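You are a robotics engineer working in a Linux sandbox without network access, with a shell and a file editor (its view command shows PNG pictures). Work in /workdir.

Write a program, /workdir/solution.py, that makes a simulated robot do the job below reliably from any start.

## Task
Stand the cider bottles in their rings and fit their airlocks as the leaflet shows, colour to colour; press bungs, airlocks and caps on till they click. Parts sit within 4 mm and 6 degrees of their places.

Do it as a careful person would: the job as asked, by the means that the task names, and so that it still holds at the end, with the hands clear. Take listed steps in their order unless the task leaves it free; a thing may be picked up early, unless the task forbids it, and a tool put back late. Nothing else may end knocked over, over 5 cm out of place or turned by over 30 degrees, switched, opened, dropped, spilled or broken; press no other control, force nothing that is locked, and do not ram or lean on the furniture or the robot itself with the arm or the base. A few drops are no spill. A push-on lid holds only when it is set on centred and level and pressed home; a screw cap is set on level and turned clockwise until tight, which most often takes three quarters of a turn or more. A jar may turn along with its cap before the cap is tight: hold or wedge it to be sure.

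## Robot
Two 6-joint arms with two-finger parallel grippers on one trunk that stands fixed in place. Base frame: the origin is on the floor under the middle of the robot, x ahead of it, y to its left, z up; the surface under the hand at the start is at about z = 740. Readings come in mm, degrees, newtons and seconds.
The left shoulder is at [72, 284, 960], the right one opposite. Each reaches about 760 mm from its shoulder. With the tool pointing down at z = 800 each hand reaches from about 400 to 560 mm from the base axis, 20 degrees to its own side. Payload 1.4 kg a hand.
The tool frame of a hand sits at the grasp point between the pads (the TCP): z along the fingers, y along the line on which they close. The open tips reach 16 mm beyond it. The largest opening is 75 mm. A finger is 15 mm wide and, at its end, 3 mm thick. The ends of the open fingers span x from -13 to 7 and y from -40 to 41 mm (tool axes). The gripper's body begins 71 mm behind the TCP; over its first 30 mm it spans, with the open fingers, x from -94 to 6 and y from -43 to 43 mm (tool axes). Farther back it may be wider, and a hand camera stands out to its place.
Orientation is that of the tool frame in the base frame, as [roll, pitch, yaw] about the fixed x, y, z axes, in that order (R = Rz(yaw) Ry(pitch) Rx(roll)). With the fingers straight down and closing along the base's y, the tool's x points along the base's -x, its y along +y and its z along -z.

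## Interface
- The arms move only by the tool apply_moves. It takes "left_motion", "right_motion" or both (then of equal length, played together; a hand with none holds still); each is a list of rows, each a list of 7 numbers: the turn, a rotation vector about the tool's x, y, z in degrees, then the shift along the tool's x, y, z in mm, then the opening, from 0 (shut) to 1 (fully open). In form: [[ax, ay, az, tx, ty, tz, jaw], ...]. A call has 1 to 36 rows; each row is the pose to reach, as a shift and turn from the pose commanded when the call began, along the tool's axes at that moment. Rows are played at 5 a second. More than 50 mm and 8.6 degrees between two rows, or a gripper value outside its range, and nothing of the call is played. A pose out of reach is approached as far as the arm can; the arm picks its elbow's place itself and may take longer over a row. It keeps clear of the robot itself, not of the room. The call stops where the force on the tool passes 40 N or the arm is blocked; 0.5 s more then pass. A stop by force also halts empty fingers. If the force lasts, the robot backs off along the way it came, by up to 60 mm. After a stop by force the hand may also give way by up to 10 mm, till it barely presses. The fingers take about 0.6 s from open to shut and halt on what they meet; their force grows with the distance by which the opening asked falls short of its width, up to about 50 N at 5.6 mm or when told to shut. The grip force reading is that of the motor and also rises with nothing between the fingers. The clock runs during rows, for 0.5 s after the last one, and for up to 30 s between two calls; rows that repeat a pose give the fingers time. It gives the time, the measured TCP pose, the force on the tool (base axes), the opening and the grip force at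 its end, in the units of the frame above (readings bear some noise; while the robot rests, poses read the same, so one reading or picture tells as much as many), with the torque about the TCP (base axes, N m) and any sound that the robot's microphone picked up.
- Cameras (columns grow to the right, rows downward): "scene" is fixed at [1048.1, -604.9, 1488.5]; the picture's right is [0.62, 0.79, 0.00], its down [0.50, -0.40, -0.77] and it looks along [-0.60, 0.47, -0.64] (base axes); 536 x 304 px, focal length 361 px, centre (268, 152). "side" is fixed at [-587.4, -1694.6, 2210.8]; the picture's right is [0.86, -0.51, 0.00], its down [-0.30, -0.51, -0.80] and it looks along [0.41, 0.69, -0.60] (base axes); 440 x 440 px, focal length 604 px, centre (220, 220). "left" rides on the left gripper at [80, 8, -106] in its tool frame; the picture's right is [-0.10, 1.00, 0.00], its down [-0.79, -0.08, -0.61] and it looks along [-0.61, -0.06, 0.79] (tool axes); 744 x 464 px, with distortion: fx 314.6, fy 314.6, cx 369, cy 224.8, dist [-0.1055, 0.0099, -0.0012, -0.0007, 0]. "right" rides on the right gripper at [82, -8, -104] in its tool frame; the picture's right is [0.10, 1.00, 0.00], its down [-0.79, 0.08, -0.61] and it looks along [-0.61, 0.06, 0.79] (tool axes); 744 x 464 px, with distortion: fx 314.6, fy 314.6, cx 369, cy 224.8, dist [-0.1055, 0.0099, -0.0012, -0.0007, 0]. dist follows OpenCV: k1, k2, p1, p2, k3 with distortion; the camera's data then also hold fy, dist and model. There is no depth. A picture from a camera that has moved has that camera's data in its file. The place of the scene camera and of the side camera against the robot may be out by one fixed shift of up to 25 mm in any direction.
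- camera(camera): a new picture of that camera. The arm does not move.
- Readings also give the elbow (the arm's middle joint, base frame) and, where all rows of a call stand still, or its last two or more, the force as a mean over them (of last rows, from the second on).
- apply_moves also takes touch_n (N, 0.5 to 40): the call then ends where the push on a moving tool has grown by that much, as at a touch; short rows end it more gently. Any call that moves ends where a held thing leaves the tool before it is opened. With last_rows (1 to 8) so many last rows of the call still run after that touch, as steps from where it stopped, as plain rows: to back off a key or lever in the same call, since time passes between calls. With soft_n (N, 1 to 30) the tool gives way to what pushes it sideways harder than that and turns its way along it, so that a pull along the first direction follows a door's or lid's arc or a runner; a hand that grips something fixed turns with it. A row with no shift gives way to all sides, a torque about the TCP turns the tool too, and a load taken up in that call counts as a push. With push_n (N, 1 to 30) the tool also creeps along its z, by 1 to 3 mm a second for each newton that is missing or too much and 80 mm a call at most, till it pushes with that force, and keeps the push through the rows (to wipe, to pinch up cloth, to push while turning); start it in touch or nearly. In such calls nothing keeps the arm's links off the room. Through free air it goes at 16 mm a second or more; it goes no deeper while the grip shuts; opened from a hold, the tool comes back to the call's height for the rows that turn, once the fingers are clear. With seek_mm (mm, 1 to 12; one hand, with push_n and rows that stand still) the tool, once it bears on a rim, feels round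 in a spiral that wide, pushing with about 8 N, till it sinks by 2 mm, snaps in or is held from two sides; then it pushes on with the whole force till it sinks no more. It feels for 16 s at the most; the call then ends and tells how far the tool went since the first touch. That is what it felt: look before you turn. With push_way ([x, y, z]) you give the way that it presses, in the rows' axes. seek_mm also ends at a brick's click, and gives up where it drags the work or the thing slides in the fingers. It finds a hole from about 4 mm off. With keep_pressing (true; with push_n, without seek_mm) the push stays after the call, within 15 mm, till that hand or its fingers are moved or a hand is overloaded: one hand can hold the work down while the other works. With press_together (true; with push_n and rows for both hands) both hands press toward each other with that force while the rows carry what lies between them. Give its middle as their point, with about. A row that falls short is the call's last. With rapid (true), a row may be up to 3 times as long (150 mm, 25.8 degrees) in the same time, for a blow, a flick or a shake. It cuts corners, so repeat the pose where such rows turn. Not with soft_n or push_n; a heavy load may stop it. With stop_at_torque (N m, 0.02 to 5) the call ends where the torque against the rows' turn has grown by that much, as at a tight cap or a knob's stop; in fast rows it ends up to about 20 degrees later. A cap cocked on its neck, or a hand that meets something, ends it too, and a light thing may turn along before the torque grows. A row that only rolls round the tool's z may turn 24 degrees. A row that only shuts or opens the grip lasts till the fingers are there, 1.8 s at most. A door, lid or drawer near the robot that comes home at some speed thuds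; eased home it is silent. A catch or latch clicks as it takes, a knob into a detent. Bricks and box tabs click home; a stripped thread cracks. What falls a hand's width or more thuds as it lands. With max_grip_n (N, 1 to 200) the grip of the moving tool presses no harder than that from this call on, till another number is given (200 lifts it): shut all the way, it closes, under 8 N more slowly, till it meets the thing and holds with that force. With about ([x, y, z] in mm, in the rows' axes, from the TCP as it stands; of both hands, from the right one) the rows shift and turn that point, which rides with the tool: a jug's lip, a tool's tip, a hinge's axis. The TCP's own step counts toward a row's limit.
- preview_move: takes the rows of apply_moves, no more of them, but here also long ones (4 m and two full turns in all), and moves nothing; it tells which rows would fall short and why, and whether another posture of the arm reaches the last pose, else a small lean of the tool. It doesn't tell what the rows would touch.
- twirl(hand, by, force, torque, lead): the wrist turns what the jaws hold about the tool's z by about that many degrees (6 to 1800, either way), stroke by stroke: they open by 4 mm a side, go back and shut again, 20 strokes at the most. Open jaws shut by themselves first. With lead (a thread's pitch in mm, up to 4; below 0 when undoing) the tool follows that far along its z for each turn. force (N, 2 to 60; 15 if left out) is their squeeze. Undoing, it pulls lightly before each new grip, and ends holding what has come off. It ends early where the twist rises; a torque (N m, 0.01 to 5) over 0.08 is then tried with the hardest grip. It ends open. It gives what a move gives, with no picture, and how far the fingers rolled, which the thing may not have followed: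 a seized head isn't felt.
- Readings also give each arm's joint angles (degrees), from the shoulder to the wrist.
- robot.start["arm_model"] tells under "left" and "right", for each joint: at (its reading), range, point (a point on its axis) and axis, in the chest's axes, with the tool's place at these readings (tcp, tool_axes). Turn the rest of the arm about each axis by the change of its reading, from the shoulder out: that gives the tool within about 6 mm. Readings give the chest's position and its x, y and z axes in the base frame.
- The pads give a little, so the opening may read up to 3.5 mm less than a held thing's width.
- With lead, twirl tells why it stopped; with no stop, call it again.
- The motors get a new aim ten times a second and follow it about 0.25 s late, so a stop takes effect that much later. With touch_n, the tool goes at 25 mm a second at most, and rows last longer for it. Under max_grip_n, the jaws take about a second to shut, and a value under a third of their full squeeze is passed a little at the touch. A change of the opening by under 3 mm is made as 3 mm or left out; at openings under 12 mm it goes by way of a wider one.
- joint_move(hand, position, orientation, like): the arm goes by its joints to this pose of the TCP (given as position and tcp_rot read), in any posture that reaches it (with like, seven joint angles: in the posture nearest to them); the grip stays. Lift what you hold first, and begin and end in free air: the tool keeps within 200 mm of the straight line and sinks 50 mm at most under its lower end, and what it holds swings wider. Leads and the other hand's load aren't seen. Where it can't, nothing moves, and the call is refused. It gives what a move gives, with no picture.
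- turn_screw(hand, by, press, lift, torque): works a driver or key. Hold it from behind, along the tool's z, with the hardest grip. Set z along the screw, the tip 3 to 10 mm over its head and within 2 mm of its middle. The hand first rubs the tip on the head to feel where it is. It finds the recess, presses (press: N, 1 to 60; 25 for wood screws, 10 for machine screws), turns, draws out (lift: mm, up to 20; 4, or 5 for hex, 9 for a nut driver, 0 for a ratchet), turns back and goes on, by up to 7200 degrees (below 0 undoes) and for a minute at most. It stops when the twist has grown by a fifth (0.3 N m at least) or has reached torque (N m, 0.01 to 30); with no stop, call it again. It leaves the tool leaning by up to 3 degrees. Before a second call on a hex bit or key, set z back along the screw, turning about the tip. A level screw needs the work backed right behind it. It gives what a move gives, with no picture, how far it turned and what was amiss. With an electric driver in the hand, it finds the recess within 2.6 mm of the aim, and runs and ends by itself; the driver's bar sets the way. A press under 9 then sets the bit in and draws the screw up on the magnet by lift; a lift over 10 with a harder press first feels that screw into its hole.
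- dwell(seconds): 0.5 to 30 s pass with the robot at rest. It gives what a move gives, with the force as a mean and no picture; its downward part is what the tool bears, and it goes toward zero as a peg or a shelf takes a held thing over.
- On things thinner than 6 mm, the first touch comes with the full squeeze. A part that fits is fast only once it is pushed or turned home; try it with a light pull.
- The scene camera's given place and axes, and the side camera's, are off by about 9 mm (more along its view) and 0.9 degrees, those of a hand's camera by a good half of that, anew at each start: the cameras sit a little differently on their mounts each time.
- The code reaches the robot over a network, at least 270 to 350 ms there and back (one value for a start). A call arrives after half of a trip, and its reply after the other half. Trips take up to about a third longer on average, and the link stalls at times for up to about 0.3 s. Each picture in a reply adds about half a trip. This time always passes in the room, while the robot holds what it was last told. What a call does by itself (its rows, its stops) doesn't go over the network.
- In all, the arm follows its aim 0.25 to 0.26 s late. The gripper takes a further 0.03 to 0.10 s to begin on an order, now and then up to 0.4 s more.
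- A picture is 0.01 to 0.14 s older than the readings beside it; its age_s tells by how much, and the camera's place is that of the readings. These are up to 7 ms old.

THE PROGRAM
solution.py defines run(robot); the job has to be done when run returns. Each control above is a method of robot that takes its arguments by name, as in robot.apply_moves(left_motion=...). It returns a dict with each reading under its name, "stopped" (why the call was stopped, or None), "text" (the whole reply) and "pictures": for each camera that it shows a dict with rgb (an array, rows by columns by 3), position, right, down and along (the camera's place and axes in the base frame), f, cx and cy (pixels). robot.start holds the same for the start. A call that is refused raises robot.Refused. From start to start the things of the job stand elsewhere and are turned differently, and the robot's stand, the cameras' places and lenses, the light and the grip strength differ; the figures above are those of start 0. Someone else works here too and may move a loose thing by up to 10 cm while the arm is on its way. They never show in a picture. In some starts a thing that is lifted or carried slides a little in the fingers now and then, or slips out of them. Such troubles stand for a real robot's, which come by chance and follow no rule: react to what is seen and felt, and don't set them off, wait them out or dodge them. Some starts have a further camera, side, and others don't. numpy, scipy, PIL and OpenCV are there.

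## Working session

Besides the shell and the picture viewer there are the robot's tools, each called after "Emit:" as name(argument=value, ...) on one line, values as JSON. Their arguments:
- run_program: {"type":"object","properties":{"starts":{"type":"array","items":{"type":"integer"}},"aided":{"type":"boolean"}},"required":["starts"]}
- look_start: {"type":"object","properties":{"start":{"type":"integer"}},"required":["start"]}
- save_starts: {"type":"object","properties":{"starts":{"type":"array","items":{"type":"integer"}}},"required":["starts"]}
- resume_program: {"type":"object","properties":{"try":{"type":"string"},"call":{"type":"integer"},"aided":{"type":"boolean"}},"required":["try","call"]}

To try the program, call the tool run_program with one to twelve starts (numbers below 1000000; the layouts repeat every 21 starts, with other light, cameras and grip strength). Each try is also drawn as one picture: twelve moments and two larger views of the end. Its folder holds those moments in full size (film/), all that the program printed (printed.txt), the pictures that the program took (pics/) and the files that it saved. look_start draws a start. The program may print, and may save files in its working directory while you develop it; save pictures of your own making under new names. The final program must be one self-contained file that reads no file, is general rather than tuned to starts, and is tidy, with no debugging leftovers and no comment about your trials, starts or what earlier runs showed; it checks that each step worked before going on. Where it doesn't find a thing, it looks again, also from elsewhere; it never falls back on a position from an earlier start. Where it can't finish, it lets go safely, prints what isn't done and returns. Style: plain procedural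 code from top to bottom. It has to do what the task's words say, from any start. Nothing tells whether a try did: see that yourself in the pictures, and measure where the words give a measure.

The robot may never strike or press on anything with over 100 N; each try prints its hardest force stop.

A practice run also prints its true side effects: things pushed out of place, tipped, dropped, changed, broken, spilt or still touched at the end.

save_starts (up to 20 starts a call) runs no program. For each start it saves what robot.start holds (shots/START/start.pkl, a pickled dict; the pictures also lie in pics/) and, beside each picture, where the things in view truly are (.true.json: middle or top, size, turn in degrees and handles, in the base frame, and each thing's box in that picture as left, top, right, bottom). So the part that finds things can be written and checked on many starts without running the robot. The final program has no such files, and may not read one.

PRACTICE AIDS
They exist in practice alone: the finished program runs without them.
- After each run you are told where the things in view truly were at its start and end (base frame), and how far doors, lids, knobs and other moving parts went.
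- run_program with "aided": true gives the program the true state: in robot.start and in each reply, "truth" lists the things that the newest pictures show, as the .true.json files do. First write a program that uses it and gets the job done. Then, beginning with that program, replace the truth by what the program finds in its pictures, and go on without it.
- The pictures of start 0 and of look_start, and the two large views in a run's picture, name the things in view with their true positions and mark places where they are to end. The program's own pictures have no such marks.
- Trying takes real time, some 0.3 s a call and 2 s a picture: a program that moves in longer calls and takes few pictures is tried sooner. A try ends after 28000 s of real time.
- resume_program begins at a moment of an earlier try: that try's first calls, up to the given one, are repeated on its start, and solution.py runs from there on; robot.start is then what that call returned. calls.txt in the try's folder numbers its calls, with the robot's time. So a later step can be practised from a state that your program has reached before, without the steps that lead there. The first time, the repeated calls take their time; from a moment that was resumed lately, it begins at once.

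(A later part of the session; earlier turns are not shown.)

```bash
cd /workdir && cat src/2_see.py
```

```text
# ---------------------------------------------------------------- the filter

def new_world(robot):
    """Set up both arms and all things of the job, none of them found yet."""
    world.robot, world.clicks, world.leaflet, world.table = robot, 0, None, None
    world.arms = [Record(name=name, base=np.array([60, side * 300, 960.0]), side=side, slot=k * ERRORS,
                         errors=ERROR_MEAN.copy(), last_q=None, trim=np.zeros(6), jaw=1.0, load=None, burden=0.0,
                         parked=False)
                  for k, (name, side) in enumerate((("left", 1), ("right", -1)))]
    names = [(kind, colour) for kind in ("ring", "bottle", "bung", "cap", "airlock") for colour in COLOURS]
    names += [("rack", "yellow")] + [("float", "white")] * 3
    world.things = [Record(kind=kind, colour=colour, slot=2 * ERRORS + 6 * k, pose=None, holder=None, squash=0.0,
                           stack=[kind], seat=None, fitted=False, failures=0, laid_ready=False, seen=None,
                           last_seen=None, lost=False, ends_known=True, safe_at=0 * X)
                    for k, (kind, colour) in enumerate(names)]
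    world.cov = np.zeros((2 * ERRORS + 6 * len(names),) * 2)
    take_readings(robot.start)
    for arm in world.arms:
        root = np.eye(ERRORS)
        root[FOOT, OFFSET][:3] = -jacobian(arm, HOME, forward(arm, HOME)[0])[:3]
        own = slice(arm.slot, arm.slot + ERRORS)
        world.cov[own, own] = root * ERROR_SIGMA ** 2 @ root.T
        arm.command = read_joints(arm)
        arm.mount = compose(invert(arm.reading), given_pose(robot.start["pictures"][arm.name]))


def the(kind, colour):
    return next(t for t in world.things if t.kind == kind and t.colour == colour)


def slots(thing):
    return slice(thing.slot, thing.slot + 6)


def assume(thing, pose, sigma, holder=None):
    """Forget what was known of a thing's pose and start from this one."""
    thing.pose, thing.holder = pose, holder
    world.cov[slots(thing), :] = world.cov[:, slots(thing)] = 0
    loosen(thing, sigma)


def loosen(thing, sigma):
    """Allow that a thing has shifted and turned: about the TCP if held, about its middle if it lies."""
    root = np.eye(6)
    if thing.holder or not is_standing(thing.pose):
        root[:3, 3:] = np.radians(np.cross(np.eye(3), thing.pose[0] - (0 if thing.holder else middle_of(thing))).T)
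    world.cov[slots(thing), slots(thing)] += root * np.square(sigma, dtype=float) @ root.T


def let_play(arm, q):
    """Joint play is forgotten as the joints travel."""
    if arm.last_q is not None:
        keep = np.exp(-np.abs(q - arm.last_q).max() / 25 - 0.1)
        play = np.arange(ERRORS)[PLAY] + arm.slot
        arm.errors[PLAY] *= keep
        world.cov[play, :] *= keep
        world.cov[:, play] *= keep
        world.cov[play, play] += (1 - keep ** 2) * ERROR_SIGMA[PLAY] ** 2
    arm.last_q = q


def sensitivity(view, thing, pose):
    """How the thing's pose against the camera, and the edge bias, depend on the filter's state."""
    A = np.zeros((11, len(world.cov)))
    own = A[:, view.arm.slot:view.arm.slot + ERRORS]
    R = view.tool[1]
    own[:3, MOUNT] = np.hstack([-R, -np.radians(np.cross(R.T, pose[0] - view.camera[0]).T)])
    own[3:6, MOUNT] = np.hstack([0 * R, -R])
    own[6, BIAS] = 1
    if thing.holder:
        A[:6, slots(thing)] = np.kron(np.eye(2), R)
    else:
        own[:6, OFFSET] = own[:6, PLAY] = -jacobian(view.arm, view.q, pose[0])
        own[:6, SAG] = own[:6, OFFSET] * weight_torques(view.arm, view.q)
        own[:6, FOOT] = -np.eye(6)
        own[:3, FOOT][:, 3:] = -np.radians(np.cross(np.eye(3), pose[0] - view.arm.base).T)
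        A[:6, slots(thing)] = np.eye(6)
    return A


def correct(step):
    for arm in world.arms:
        arm.errors += step[arm.slot:arm.slot + ERRORS]
    for thing in world.things:
        if thing.pose:
            thing.pose = moved(thing.pose, step[slots(thing)])


def moved(pose, twist):
    return pose[0] + twist[:3], turn(twist[3:6]) @ pose[1]


def absorb(view, match):
    """Take a match into the filter."""
    gain = world.cov @ match.A.T
    correct(gain @ match.pull)
    world.cov -= gain @ match.weight @ gain.T
    world.cov = (world.cov + world.cov.T) / 2
    place_camera(view)


# ---------------------------------------------------------------- pictures

def take_readings(reply):
    for arm in world.arms:
        roll, pitch, yaw = reply[arm.name + "_tcp_rot"]
        arm.reading = np.array(reply[arm.name + "_position"], float), turn(Z * yaw) @ turn(Y * pitch) @ turn(X * roll)
        arm.width = reply[arm.name + "_gripper_width"]


def read_joints(arm):
    return inverse(arm, *arm.reading)


def given_pose(picture):
    u, _, vt = np.linalg.svd(np.array([picture["right"], picture["down"], picture["along"]], float).T)
    return np.array(picture["position"], float), u @ vt


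def make_view(arm, picture):
    """A picture with its camera and its colour fields; the camera's given place renews the arm's reading."""
    arm.reading = compose(given_pose(picture), invert(arm.mount))
    view = Record(arm=arm, lens=picture, q=read_joints(arm), width=arm.width)
    view.rgb = cv2.GaussianBlur(picture["rgb"].astype(np.float32), (0, 0), 0.6)
    r, g, b = cv2.split(cv2.GaussianBlur(view.rgb, (0, 0), 0.6))
    scale = np.maximum(np.maximum(r, g), b) + 20
    tints = {"red": r - g - 1.2 * np.maximum(g - b, 0), "green": g - np.maximum(r, b),
             "blue": b - np.maximum(r, 0.5 * (r + g)), "yellow": g - b - np.maximum(r - g, 0)}
    view.tints = {colour: tint / scale for colour, tint in tints.items()}
    for tint in view.tints.values():
        tint -= np.median(tint[:200:4, ::4])
    view.tints["dark"] = -np.log(scale) / 3
    place_camera(view)
    return view


def place_camera(view):
    view.tool = true_pose(view.arm, view.q)
    view.camera = compose(view.tool, moved(view.arm.mount, view.arm.errors[MOUNT]))


def project(view, points):
    local = (points - view.camera[0]) @ view.camera[1]
    depth = np.maximum(local[..., 2], 1)
    x, y = local[..., 0] / depth, local[..., 1] / depth
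    k1, k2, p1, p2, k3 = view.lens["dist"]
    r2 = np.minimum(x * x + y * y, 4)
    gain = 1 + r2 * (k1 + r2 * (k2 + r2 * k3))
    u = x * gain + 2 * p1 * x * y + p2 * (r2 + 2 * x * x)
    v = y * gain + 2 * p2 * x * y + p1 * (r2 + 2 * y * y)
    return np.stack([view.lens["f"] * u + view.lens["cx"], view.lens["fy"] * v + view.lens["cy"]], -1)


def cast(view, pixels, height):
    """The points at this height that these pixels show."""
    lens = view.lens
    K = np.array([[lens["f"], 0, lens["cx"]], [0, lens["fy"], lens["cy"]], [0, 0, 1]])
    flat = cv2.undistortPoints(np.reshape(pixels, (-1, 1, 2)).astype(float), K, np.array(lens["dist"], float))[:, 0]
    rays = np.c_[flat, np.ones(len(flat))] @ view.camera[1].T
    return view.camera[0] + rays * ((height - view.camera[0][2]) / np.minimum(rays[:, 2:], -1e-3))


def sample(image, pixels):
    grid = pixels.reshape(len(pixels), -1, 2).astype(np.float32)
    values = cv2.remap(image, grid, None, cv2.INTER_LINEAR, borderMode=cv2.BORDER_REPLICATE)
    return values.reshape(pixels.shape[:-1] + image.shape[2:])


def lookup(mask, pixels):
    u, v = np.rint(pixels).astype(int).T
    return mask[np.clip(v, 0, mask.shape[0] - 1), np.clip(u, 0, mask.shape[1] - 1)]


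def in_front(view, points):
    return ((points - view.camera[0]) @ view.camera[1][:, 2]).min() > 10


def rim(view, points):
    """Points every few pixels round a convex piece's silhouette, and the way the silhouette runs."""
    local = (points - view.camera[0]) @ view.camera[1]
    flat = (local[:, :2] / np.maximum(local[:, 2:], 10) * view.lens["f"]).astype(np.float32)
    corners = cv2.convexHull(flat, returnPoints=False).ravel()
    corners = np.r_[corners, corners[0]]
    lengths = norm(np.diff(flat[corners], axis=0)) + 1e-6
    marks = np.r_[0, np.cumsum(lengths)]
    at = np.linspace(0, marks[-1], int(np.clip(marks[-1] / 3, 12, 90)), endpoint=False) + 1e-7
    k = np.searchsorted(marks, at) - 1
    runs = np.diff(points[corners], axis=0)[k]
    return points[corners][k] + runs * ((at - marks[k]) / lengths[k])[:, None], unit(runs)


def paint(mask, view, points, value):
    cv2.fillPoly(mask, [np.clip(project(view, points) * 8, -3e4, 3e4).astype(np.int32)], value, shift=3)


def pose_in(view, thing):
    return compose(view.tool, thing.pose) if thing.holder else thing.pose


def pieces_of(thing, pose):
    """The convex pieces of a thing and of what is fitted to it; a held one is squashed between the jaws."""
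    parts = [(kind, SEAT[kind] if k else 0) for k, kind in enumerate(thing.stack) if k == 0 or kind != "float"]
    R = pose[1] @ (np.eye(3) - thing.squash * np.outer(*thing.pose[1][[1, 1]])) if thing.holder else pose[1]
    return [(pose[0] + (points + Z * height) @ R.T, coloured)
            for kind, height in parts for points, coloured in PIECES[kind]]


def paint_thing(mask, view, thing):
    for points, _ in pieces_of(thing, pose_in(view, thing)):
        paint(mask, view, rim(view, points)[0], 1)


def mark_hidden(view):
    """Note what the palm hides, what the whole hand hides, and the foremost thing and colour at each pixel."""
    mask = np.ones(view.rgb.shape[:2], np.uint8)
    mask[1:-1, 1:-1] = 0
    grow = np.ones((9, 9), np.uint8)
    paint(mask, view, rim(view, view.tool[0] + PALM @ view.tool[1].T)[0], 1)
    view.behind_palm = cv2.dilate(mask, grow)
    for side in (1, -1):
        paint(mask, view, rim(view, view.tool[0] + finger(FINGER_BODY, view.width, side) @ view.tool[1].T)[0], 1)
    if view.arm.load:
        paint_thing(mask, view, view.arm.load)
    view.behind_hand = cv2.dilate(mask, grow)
    view.nearest, view.owner, view.hue = np.full(mask.shape, 1e6, np.float32), np.zeros_like(mask), np.zeros_like(mask)
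    pieces = [(1e6 if thing.kind == "ring" else norm(points.mean(0) - view.camera[0]), points, coloured, thing)
              for thing in world.things if thing.pose and not thing.holder
              for points, coloured in pieces_of(thing, thing.pose)]
    for distance, points, coloured, thing in sorted(pieces, key=lambda piece: -piece[0]):
        if in_front(view, points):
            points = rim(view, points)[0]
            paint(view.nearest, view, points, distance)
            paint(view.owner, view, points, thing.slot)
            paint(view.hue, view, points, coloured * HUES.index(thing.colour))
    for thing in world.things:
        if thing.pose and thing.kind in ("ring", "rack") and view.camera[0][2] < TABLE + 250:
            mark_top(view, thing)


def mark_top(view, thing):
    """Note how far off the top of a low, wide thing is at each pixel: it hides what lies beyond."""
    points = pieces_of(thing, thing.pose)[-1][0]
    top = points[points[:, 2] > points[:, 2].max() - 5]
    top = np.linspace(top, np.roll(top, 1, 0), 12).reshape(-1, 3) if thing.kind == "rack" else top
    top = top[(top - view.camera[0]) @ view.camera[1][:, 2] > 10]
    if len(top) > 3:
        region = np.zeros_like(view.owner)
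        paint(region, view, rim(view, top)[0], 1)
        rows, columns = np.nonzero(cv2.dilate(region, np.ones((5, 5)))[::2, ::2])
        if len(rows):
            depth = np.full(region[::2, ::2].shape, 1e7, np.float32)
            depth[rows, columns] = norm(cast(view, 2 * np.c_[columns, rows], top[:, 2].mean()) - view.camera[0])
            depth = cv2.resize(depth, region.shape[::-1], interpolation=cv2.INTER_NEAREST) + 4
            front = depth < view.nearest
            view.nearest[front], view.owner[front] = depth[front], thing.slot


def normals_at(view, points, runs):
    pixels = project(view, points)
    tangents = unit(project(view, points + 0.05 * runs) - pixels)
    return pixels, np.c_[tangents[:, 1], -tangents[:, 0]]


def outline(view, thing, pose):
    """The visible border of a thing's colour: points, pixels, outward normals, share in view, and a mask."""
    if thing.kind == "fingers":
        at = np.r_[np.linspace(0.2, 0.9, 8), 1.4, 1.6, 2.5, 2.5, np.linspace(3.15, 3.85, 8), np.linspace(4.2, 4.8, 6)]
        k = at.astype(int)
        runs = np.diff(FINGER_EDGE, axis=0)[k]
        edge = FINGER_EDGE[k] + runs * (at - k)[:, None]
        points = pose[0] + np.vstack([finger(edge, view.width, side) for side in (1, -1)]) @ pose[1].T
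        runs = np.vstack([runs, runs * [-1, 1, -1]]) @ pose[1].T
        return Record(points=points, share=1.0, **dict(zip(("pixels", "normals"), normals_at(view, points, runs))))
    pieces = sorted(pieces_of(thing, pose), key=lambda piece: -norm(piece[0].mean(0) - view.camera[0]))
    ids, rims = np.zeros(view.rgb.shape[:2], np.uint8), []
    for k, (points, coloured) in enumerate(pieces, 1):
        points, runs = rim(view, points)
        paint(ids, view, points, k)
        rims.append((points, runs, np.full(len(points), k)))
    points, runs, own = map(np.concatenate, zip(*rims))
    pixels, normals = normals_at(view, points, runs)
    coloured = np.array([False] + [piece[1] for piece in pieces])
    inside, outside = lookup(ids, pixels - 1.5 * normals), lookup(ids, pixels + 2 * normals)
    border = (inside == own) & (outside < own) & (coloured[own] != coloured[outside])
    shown = border & (lookup(view.behind_palm if thing.holder else view.behind_hand, pixels) == 0)
    covered = lookup(view.nearest, pixels) < norm(points - view.camera[0]) + 3
    shown &= ~covered | (lookup(view.owner, pixels) == thing.slot)
    normals[~coloured[own]] *= -1
    beside = pixels + 2.5 * normals
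    shown &= (lookup(view.hue, beside) != HUES.index(thing.colour)) | (lookup(view.owner, beside) == thing.slot)
    return Record(points=points[shown], pixels=pixels[shown], normals=normals[shown],
                  share=shown.sum() / max(border.sum(), len(own) * 0.25), ids=ids, coloured=coloured)


def contrast(view, colour, inner, outer):
    """0 to 1: how much these pairs of pixels look like the inside and the outside of a thing."""
    if colour == "white":
        a, b = sample(view.rgb, inner), sample(view.rgb, outer)
        pale = np.clip((a.min(-1) / (a.max(-1) + 1) - 0.5) * 10, 0, 1)
        return pale * np.clip((norm(a - b) / (norm(b) + 60) - 0.015) / 0.06, 0, 1)
    a, b = sample(view.tints[colour], inner), sample(view.tints[colour], outer)
    step = (a - b) / (0.15 + 0.3 * np.maximum(b, 0))
    return np.clip(step * (2 if colour == "yellow" else 1), 0, 1)


def best_shift(view, colour, line, reach):
    """The shift of an outline, within so many pixels, that lays it best on edges of this colour."""
    steps = np.linspace(-reach, reach, 2 * int(min(reach / 1.5, 20) + 1) + 1)
    shifts = np.stack(np.meshgrid(steps, steps), -1).reshape(-1, 2)
    every = len(line.pixels) // 50 + 1
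    pixels, normals = line.pixels[::every] + shifts[:, None], line.normals[::every] * max(2, reach / 15)
    scores = contrast(view, colour, pixels - normals, pixels + normals).mean(1) - 0.03 * norm(shifts) / reach
    return shifts[scores.argmax()], scores.max()


def edge_offsets(view, colour, line, span):
    """For each outline point, how far along its normal the edge lies, and whether there is one."""
    at = np.arange(-span - 2, span + 2.01, 0.5)
    pixels = line.pixels[:, None] + at[:, None] * line.normals[:, None]
    rgb = sample(view.rgb, pixels)
    gate = contrast(view, colour, pixels[:, :-8], pixels[:, 8:])
    strength = gate * norm(rgb[:, 2:-6] - rgb[:, 6:-2]) / (1 + (at[4:-4] / span) ** 2)
    k, rows = strength.argmax(1), np.arange(len(rgb))
    window = rgb[rows[:, None], k[:, None] + np.arange(9)]
    slope = np.maximum((np.diff(window, axis=1) * (window[:, -1] - window[:, 0])[:, None]).sum(-1), 0) ** 2 + 1e-6
    offsets = at[k + 4] + (slope * np.arange(-1.75, 2, 0.5)).sum(1) / slope.sum(1)
    return offsets, (gate[rows, k] > 0.45) & (np.abs(offsets) < span)


def fit(view, thing, reach=None):
    """Fit a thing's outline to the picture, starting from and held by what the filter knows.

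    The unknowns are its shift and turn, the edge bias, this outline's own shift and bias, and its squash.
    """
    start = pose_in(view, thing)
    line = outline(view, thing, start)
    if len(line.points) < 10 or line.share < 0.25:
        return None
    A = sensitivity(view, thing, start)
    scale = view.lens["f"] / norm(line.points.mean(0) - view.camera[0])
    give = 0.3 * thing.squash if thing.holder else 0
    prior = A @ world.cov @ A.T + np.diag(np.r_[np.zeros(7), 0.25, 0.25, 0.2 + 0.12 * scale, give] ** 2)
    bias, jaws = view.arm.errors[BIAS], view.tool[1][:, 1]
    twist, pose = np.zeros(11), start
    for span in (None, 4, 2.5, 2):
        slope = np.stack([((project(view, line.points + 0.05 * axis) - line.pixels) * line.normals).sum(1) / 0.05
                          for axis in (X, Y, Z)], 1)
        ones, spokes = np.ones(len(slope)), line.points - pose[0]
        J = np.c_[slope, np.radians(np.cross(spokes, slope)), ones, line.normals, ones, (spokes @ jaws) * (slope @ jaws)]
        if span is None:
            reach = reach or np.clip(3.5 * np.sqrt(np.percentile(((J @ prior) * J).sum(1), 80)), 3, 70)
            shift, quality = best_shift(view, thing.colour, line, reach)
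            if quality < 0.3:
                return None
            misses, weights = line.normals @ shift, ones / 4
        else:
            offsets, found = edge_offsets(view, thing.colour, line, span + (span == 4) * min(reach / 8, 3))
            misses = offsets - bias - J[:, 6:] @ twist[6:]
            weights = found / 0.25 * min(1, 60 / len(ones))
        target, trust = misses + J @ twist, weights
        for _ in range(4):
            info = J.T @ (J * trust[:, None])
            ease = np.linalg.inv(np.eye(11) + info @ prior)
            pull = ease @ (J.T @ (trust * target))
            misses = target - J @ prior @ pull
            trust = weights / (1 + (misses / ((span or 4) * 0.3)) ** 2)
        twist = prior @ pull
        pose = moved(start, twist)
        if span != 2:
            line = outline(view, thing, pose)
            if len(line.points) < 10:
                return None
    good = found & (np.abs(misses) < 0.7 + 0.2 * scale)
    return Record(score=good.mean(), count=good.sum(), surprise=np.sqrt(max(pull @ twist, 0)), pose=pose, line=line,
                  A=A, pull=pull, weight=ease @ info, misses=misses, found=found)


def looks_right(view, thing, match):
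    """Whether a fitted outline is filled as this kind of thing would be."""
    line, (p, R) = match.line, match.pose
    free = (view.behind_palm if thing.holder else view.behind_hand) == 0
    free &= (view.nearest > norm(p - view.camera[0])) | (view.owner == thing.slot)
    if thing.colour != "white":
        tint = view.tints[thing.colour]
        floor, least, most = {"ring": (0.25, 0.15, 0.92), "bottle": (0.08, 0.55, 1)}.get(thing.kind, (0.08, 0.7, 1))
        inside = tint[line.coloured[line.ids] & free]
        if not len(inside) or not least <= (inside > floor).mean() <= most:
            return False
    end = facing_end(view, thing, match.pose)
    if end is None or thing.holder:
        return True
    radius = 9.8 if thing.kind == "float" else 11.5 if end else 8.5
    pixels = project(view, p + (Z * end + np.vstack([0 * X, lathe((0, radius))])) @ R.T)
    light = sample(view.rgb, pixels).sum(1)
    hole = light[0] < (0.66 * np.percentile(light[1:], 70) if thing.kind == "float" else 0.82 * np.median(light[1:]))
    return not lookup(free, pixels)[0] or hole == (thing.kind == "bung" or thing.kind == "float" and not end)


def facing_end(view, thing, pose):
    """The height of that end face of a small part which the camera sees well, if any."""
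    for end, sign in ((LENGTH[thing.kind], 1), (0, -1)) if thing.kind in ("bung", "cap", "float") else ():
        if sign * pose[1][:, 2] @ unit(view.camera[0] - pose[0] - end * pose[1][:, 2]) > 0.4:
            return end
    return None


def calibrate_on_fingers(arm, views):
    """Find where the camera sits on the hand from the outline of the open fingers."""
    picture = dict(views[-1].lens, rgb=np.mean([view.lens["rgb"] for view in views], axis=0))
    view = make_view(Record(**vars(arm)), picture)
    view.width = np.mean([view.width for view in views])
    fingers = Record(kind="fingers", colour="dark", pose=(0 * X, np.eye(3)), holder=arm, squash=0.0,
                     slot=len(world.cov) - 6)
    for _ in range(2):
        match = fit(view, fingers, 45)
        if match:
            absorb(view, match)
```

```bash
cd /workdir && cat src/3_find.py
```

```text
# ---------------------------------------------------------------- finding things

# For each kind: the height of the middle of its colour, and the least area of it (mm2) worth a try.
PATCH = {"ring": (15, 1500), "bottle": (50, 900), "bung": (18, 450), "cap": (10, 550), "airlock": (17, 600),
         "float": (30, 150), "rack": (25, 4000)}
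LIKELY, SURE = 0.2, 0.8  # support for a pose: what one picture can give, and what takes several


def in_workspace(point):
    """Whether a thing of the job may be at this point: within reach, near the others, and before the leaflet."""
    if world.table is not None and norm((world.table - point)[:, :2]).min() > 150:
        return False
    if world.leaflet:
        (centre, R), half = world.leaflet
        depth, across, _ = (point - centre) @ R
        if depth > -half[0] and abs(across) < half[1] * 1.3:
            return False
    reach = min(norm((point - arm.base)[:2]) for arm in world.arms)
    return reach < 790 and (point[0] > 130 or abs(point[1]) > 450)


def paleness(view):
    """How much bluer than its surroundings each pixel is: white things stand out from wood."""
    if "white" not in view.tints:
        blue = view.rgb[..., 2]
        view.tints["white"] = blue / (cv2.medianBlur(blue.astype(np.uint8), 61) + 8.0) - 1
    return view.tints["white"]


def seeds(view, thing, explained):
    """Middles of the patches of a thing's colour that no known thing explains."""
    tint, least = (paleness(view), 0.04) if thing.colour == "white" else (view.tints[thing.colour], 0.17)
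    mask = (tint > least * (0.5 if thing.colour == "yellow" else 1)) & (explained == 0) & (view.behind_hand == 0)
    mask = cv2.morphologyEx(mask.astype(np.uint8), cv2.MORPH_OPEN, np.ones((2, 2) if thing.kind == "ring" else (3, 3)))
    height, area = PATCH[thing.kind]
    height += TRAY if thing.kind == "ring" else TABLE
    found = []
    for contour in cv2.findContours(mask, cv2.RETR_EXTERNAL, cv2.CHAIN_APPROX_NONE)[0]:
        if len(contour) < 12:
            continue
        corner = contour[:, 0].min(0) - 1
        patch = np.zeros(contour[:, 0].max(0)[::-1] - corner[::-1] + 2, np.uint8)
        cv2.fillPoly(patch, [contour - corner], 1)
        middle = np.argwhere(patch).mean(0)[::-1] + corner
        centre, *beside = cast(view, middle + np.array([[0, 0], [1, 0], [0, 1]]), height)
        scale = view.lens["f"] / norm(centre - view.camera[0])
        size = patch.sum() / scale ** 2
        smallest = area * (0.25 if thing.kind in ("bung", "cap") else 0.7)
        if size < smallest or (thing.colour == "white" and size > 4000) or not in_workspace(centre):
            continue
        found.append(centre)
        if size > 3 * area and thing.kind in ("bung", "cap", "airlock", "float"):
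            depth = cv2.distanceTransform(patch, cv2.DIST_L2, 3)
            for _ in range(4):
                _, deepest, _, at = cv2.minMaxLoc(depth)
                point = cast(view, at + corner, height)[0]
                if deepest > 0.4 * RADIUS[thing.kind] * scale and norm(point - centre) > 14:
                    found.append(point)
                cv2.circle(depth, at, int(28 * scale), 0, -1)
    return found


def resting_poses(thing, seed):
    """Poses, with their spread, in which a thing may rest round this point; once work has begun it may have fallen."""
    kind, ground = thing.kind, np.r_[seed[:2], TRAY if thing.kind == "ring" else TABLE]
    if kind == "rack":
        return [(resting(kind, ground, yaw, 0), [200, 200, 0.5, 0.2, 0.2, 30]) for yaw in range(0, 180, 12)]
    standing = [(resting(kind, ground, 0, lean), [200, 200, 0.4, 0.3, 0.3, 0]) for lean in (0, 180)]
    lying = [(resting(kind, ground + level(yaw) * 11 * (kind == "airlock"), yaw, lean), [200, 200, 3, 6, 6, 30])
             for yaw in range(0, 360, 24) for lean in FALLEN.get(kind, ())]
    if world.table is None or not lying:
        return lying if kind == "airlock" else standing[:1]
    return standing[kind == "airlock":] + lying


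def is_clear(thing, pose):
    """No other loose thing is known to be at this very place."""
    return all(other is thing or not other.pose or other.holder or other.kind == "ring"
               or norm(middle_of(other) - middle_of(thing, pose)) > (32 if other.kind == "bottle" else 16)
               for other in world.things)


def middle_of(thing, pose=None):
    p, R = pose or thing.pose
    return p + R[:, 2] * LENGTH.get(thing.kind, 30) / 2


def on_axis(thing, height):
    return thing.pose[0] + thing.pose[1][:, 2] * height


def remember():
    return world.cov.copy(), [arm.errors.copy() for arm in world.arms], [thing.pose for thing in world.things]


def restore(memory):
    world.cov = memory[0].copy()
    for arm, errors in zip(world.arms, memory[1]):
        arm.errors = errors.copy()
    for thing, pose in zip(world.things, memory[2]):
        thing.pose = pose


def candidates(view, thing, near=None):
    """Poses in which a thing would explain an unexplained patch of its colour, the best first."""
    explained = np.zeros_like(view.behind_hand)
    for other in world.things:
        if other.pose and other is not thing and not other.holder:
            paint_thing(explained, view, other)
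    tries, found, memory = [], [], remember()
    for seed in seeds(view, thing, cv2.dilate(explained, np.ones((3, 3)))):
        if near is None or norm((seed - near)[:2]) < 150:
            reach = 20 * view.lens["f"] / norm(seed - view.camera[0])
            lines = [(outline(view, thing, pose), pose, sigma) for pose, sigma in resting_poses(thing, seed)]
            ranked = [(best_shift(view, thing.colour, line, reach)[1], pose, sigma, reach)
                      for line, pose, sigma in lines if line.share > 0.35 and len(line.points) >= 10]
            tries += sorted(ranked, key=lambda t: -t[0])[:5]
    for _, pose, sigma, reach in sorted(tries, key=lambda t: -t[0])[:10]:
        assume(thing, pose, sigma)
        match = fit(view, thing, reach)
        if (match and match.score > 0.65 and match.line.share > 0.35 and match.surprise < 4
                and is_clear(thing, match.pose) and looks_right(view, thing, match)):
            found.append((match, pose, sigma))
        restore(memory)
    return sorted(found, key=lambda f: -f[0].score * f[0].line.share - 0.05 * f[1][1][2, 2])


def track(view, thing):
    """Match a known thing where it is expected."""
    match = fit(view, thing)
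    if match and match.score > 0.5 and match.count >= 10 and match.surprise < 4.5 and (
            thing.holder or len(thing.stack) > 1 or looks_right(view, thing, match)):
        absorb(view, match)
        return match


def study(view):
    """Update all things that a picture shows, and note their matches."""
    let_play(view.arm, view.q)
    place_camera(view)
    mark_hidden(view)
    for thing in world.things:
        thing.seen = track(view, thing) if thing.pose and thing.holder in (None, view.arm) else None


def support(thing, views):
    """How strongly these pictures speak for the thing's pose (above 0) or against it."""
    total = 0.0
    for view in views:
        place_camera(view)
        share = outline(view, thing, thing.pose).share
        if share > 0.3:
            match = track(view, thing)
            total += share * ((match.score ** 2 if match else 0) - 0.3)
    return total


def locate(thing, views, near=None, least=LIKELY):
    """Find a thing afresh: of all poses that some picture suggests, take the one that most pictures bear out."""
    thing.pose = thing.holder = None
    for view in views:
        place_camera(view)
        mark_hidden(view)
    memory, tried, best = remember(), [], (least, None, None)
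    for view in views:
        place_camera(view)
        for match, pose, sigma in candidates(view, thing, near):
            if all(norm(match.pose[0] - p) > 5 for p in tried):
                tried.append(match.pose[0])
                assume(thing, pose, sigma)
                absorb(view, match)
                total = match.line.share * (match.score ** 2 - 0.3)
                total += support(thing, [other for other in views if other is not view])
                best = max(best, (total * (1 + 0.1 * pose[1][2, 2]), remember(), match), key=lambda b: b[0])
                restore(memory)
                place_camera(view)
        if best[0] > 4:
            break
    restore(best[1] or memory)
    if best[2] and thing.kind == "float" and world.table is not None:
        thing.ends_known = any(facing_end(view, thing, thing.pose) is not None and track(view, thing) for view in views)
    return best[2]


def locate_missing(views, least):
    for thing in world.things:
        if not thing.pose:
            locate(thing, views, least=least)


def refit(view, thing, poses, sigma, least):
    """Fit a thing from each of these poses and keep the best match, if its score is good enough."""
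    memory, best = remember(), (least, None, None)
    for pose in poses:
        assume(thing, pose, sigma, thing.holder)
        match = fit(view, thing)
        if match and match.score > best[0] and match.surprise < 4 and looks_right(view, thing, match):
            absorb(view, match)
            best = match.score, remember(), match
        restore(memory)
        place_camera(view)
    restore(best[1] or memory)
    place_camera(view)
    return best[2]


def swung(pose, pivot, lean):
    """A pose turned by this rotation vector about a point."""
    return pivot + turn(lean) @ (pose[0] - pivot), turn(lean) @ pose[1]


def find_askew(view, thing):
    """Find a part that has come to sit askew on its stack."""
    pivot = on_axis(thing, min(LENGTH[thing.kind] / 2, 13))
    leans = [0 * X, *(22 * level(np.arange(0, 360, 60.0)))]
    return refit(view, thing, [moved(swung(thing.pose, pivot, lean), np.r_[4 * Z, 0 * X]) for lean in leans],
                 [5, 5, 4, 10, 10, 0], 0.7)


def find_slid(view, thing):
    """Find a held part that has slid or swung in the fingers."""
    poses = [moved(swung(thing.pose, HOLD[thing.kind][1] * Z, Y * lean), np.r_[thing.pose[1][:, 2] * slide, 0 * X])
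             for lean, slide in ((0, 0), (-15, 0), (15, 0), (-30, 0), (30, 0), (0, -9), (0, 9))]
    return refit(view, thing, poses, [4, 1, 4, 3, 8, 3], thing.seen.score + 0.12 if thing.seen else 0.6)


def shows_float(view, bottle):
    """Whether the white top of a float shows in a stack's cup."""
    top = on_axis(bottle, SEAT["float"] + LENGTH["float"])
    away = unit((top - view.camera[0]) * [1, 1, 0])
    rgb = sample(view.rgb, project(view, top + 4 * away + lathe((0, 2), (0, 4))))
    return (rgb.min(1) / (rgb.max(1) + 1) > 0.72).mean() > 0.5


def find_leaflet(views):
    """The standing leaflet as a leaning box (pose, half sizes), from its bottom edge; None if no picture shows it."""
    edges = []
    for view in views:
        place_camera(view)
        pale = (paleness(view) > 0.07) & (view.behind_hand == 0) & (view.owner == 0)
        pale = cv2.morphologyEx(pale.astype(np.uint8), cv2.MORPH_OPEN, np.ones((2, 2)))
        for contour in cv2.findContours(pale, cv2.RETR_EXTERNAL, cv2.CHAIN_APPROX_SIMPLE)[0]:
            corners = cast(view, cv2.approxPolyDP(cv2.convexHull(contour), 4, True), TABLE)
            for a, b in zip(corners, np.roll(corners, 1, 0)):
                middle, back = (a + b) / 2, unit(np.cross(Z, b - a))
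                back *= np.sign(back @ middle)
                faces_robot = back @ unit(middle * [1, 1, 0]) > 0.8 and 550 < norm(middle[:2]) < 950
                if 150 < norm(a - b) < 460 and faces_robot and ((corners - middle) @ back).max() > 100:
                    edges.append((a, b, back))
    if not edges:
        return None
    ends = np.array([edge[:2] for edge in edges])
    on_line = [np.abs((ends - a) @ back).max(1) < 10 for a, _, back in edges]
    best = int(np.argmax([norm(ends[on, 0] - ends[on, 1]).sum() for on in on_line]))
    R = turn(Z * heading(edges[best][2])) @ turn(Y * 18)
    across = (ends[on_line[best]] - edges[best][0]) @ R[:, 1]
    centre = edges[best][0] + R @ [50, (across.min() + across.max()) / 2, 140]
    return (centre, R), np.array([50, max(np.ptp(across) / 2, 210), 160])


def map_table(views):
    """Calibrate both arms on their survey pictures and find all things in them."""
    for arm in world.arms:
        calibrate_on_fingers(arm, [view for view in views if view.arm is arm])
    blank = world.cov.copy()
    plain = [thing for thing in world.things if thing.kind in ("bung", "cap")]
    for view in views:
        study(view)
        for thing in plain:
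            for match, pose, sigma in [] if thing.pose else candidates(view, thing)[:1]:
                if match.score > 0.85 and match.line.share > 0.9:
                    assume(thing, pose, sigma)
                    absorb(view, match)
    for thing in world.things:
        if thing.pose is None or support(thing, views) < 1:
            locate(thing, views, least=SURE)
    world.cov = blank
    for thing in world.things:
        if thing.pose:
            assume(thing, thing.pose, np.minimum(resting_poses(thing, X)[0][1], 4))
    for view in views:
        study(view)
    world.leaflet = find_leaflet(views)
```

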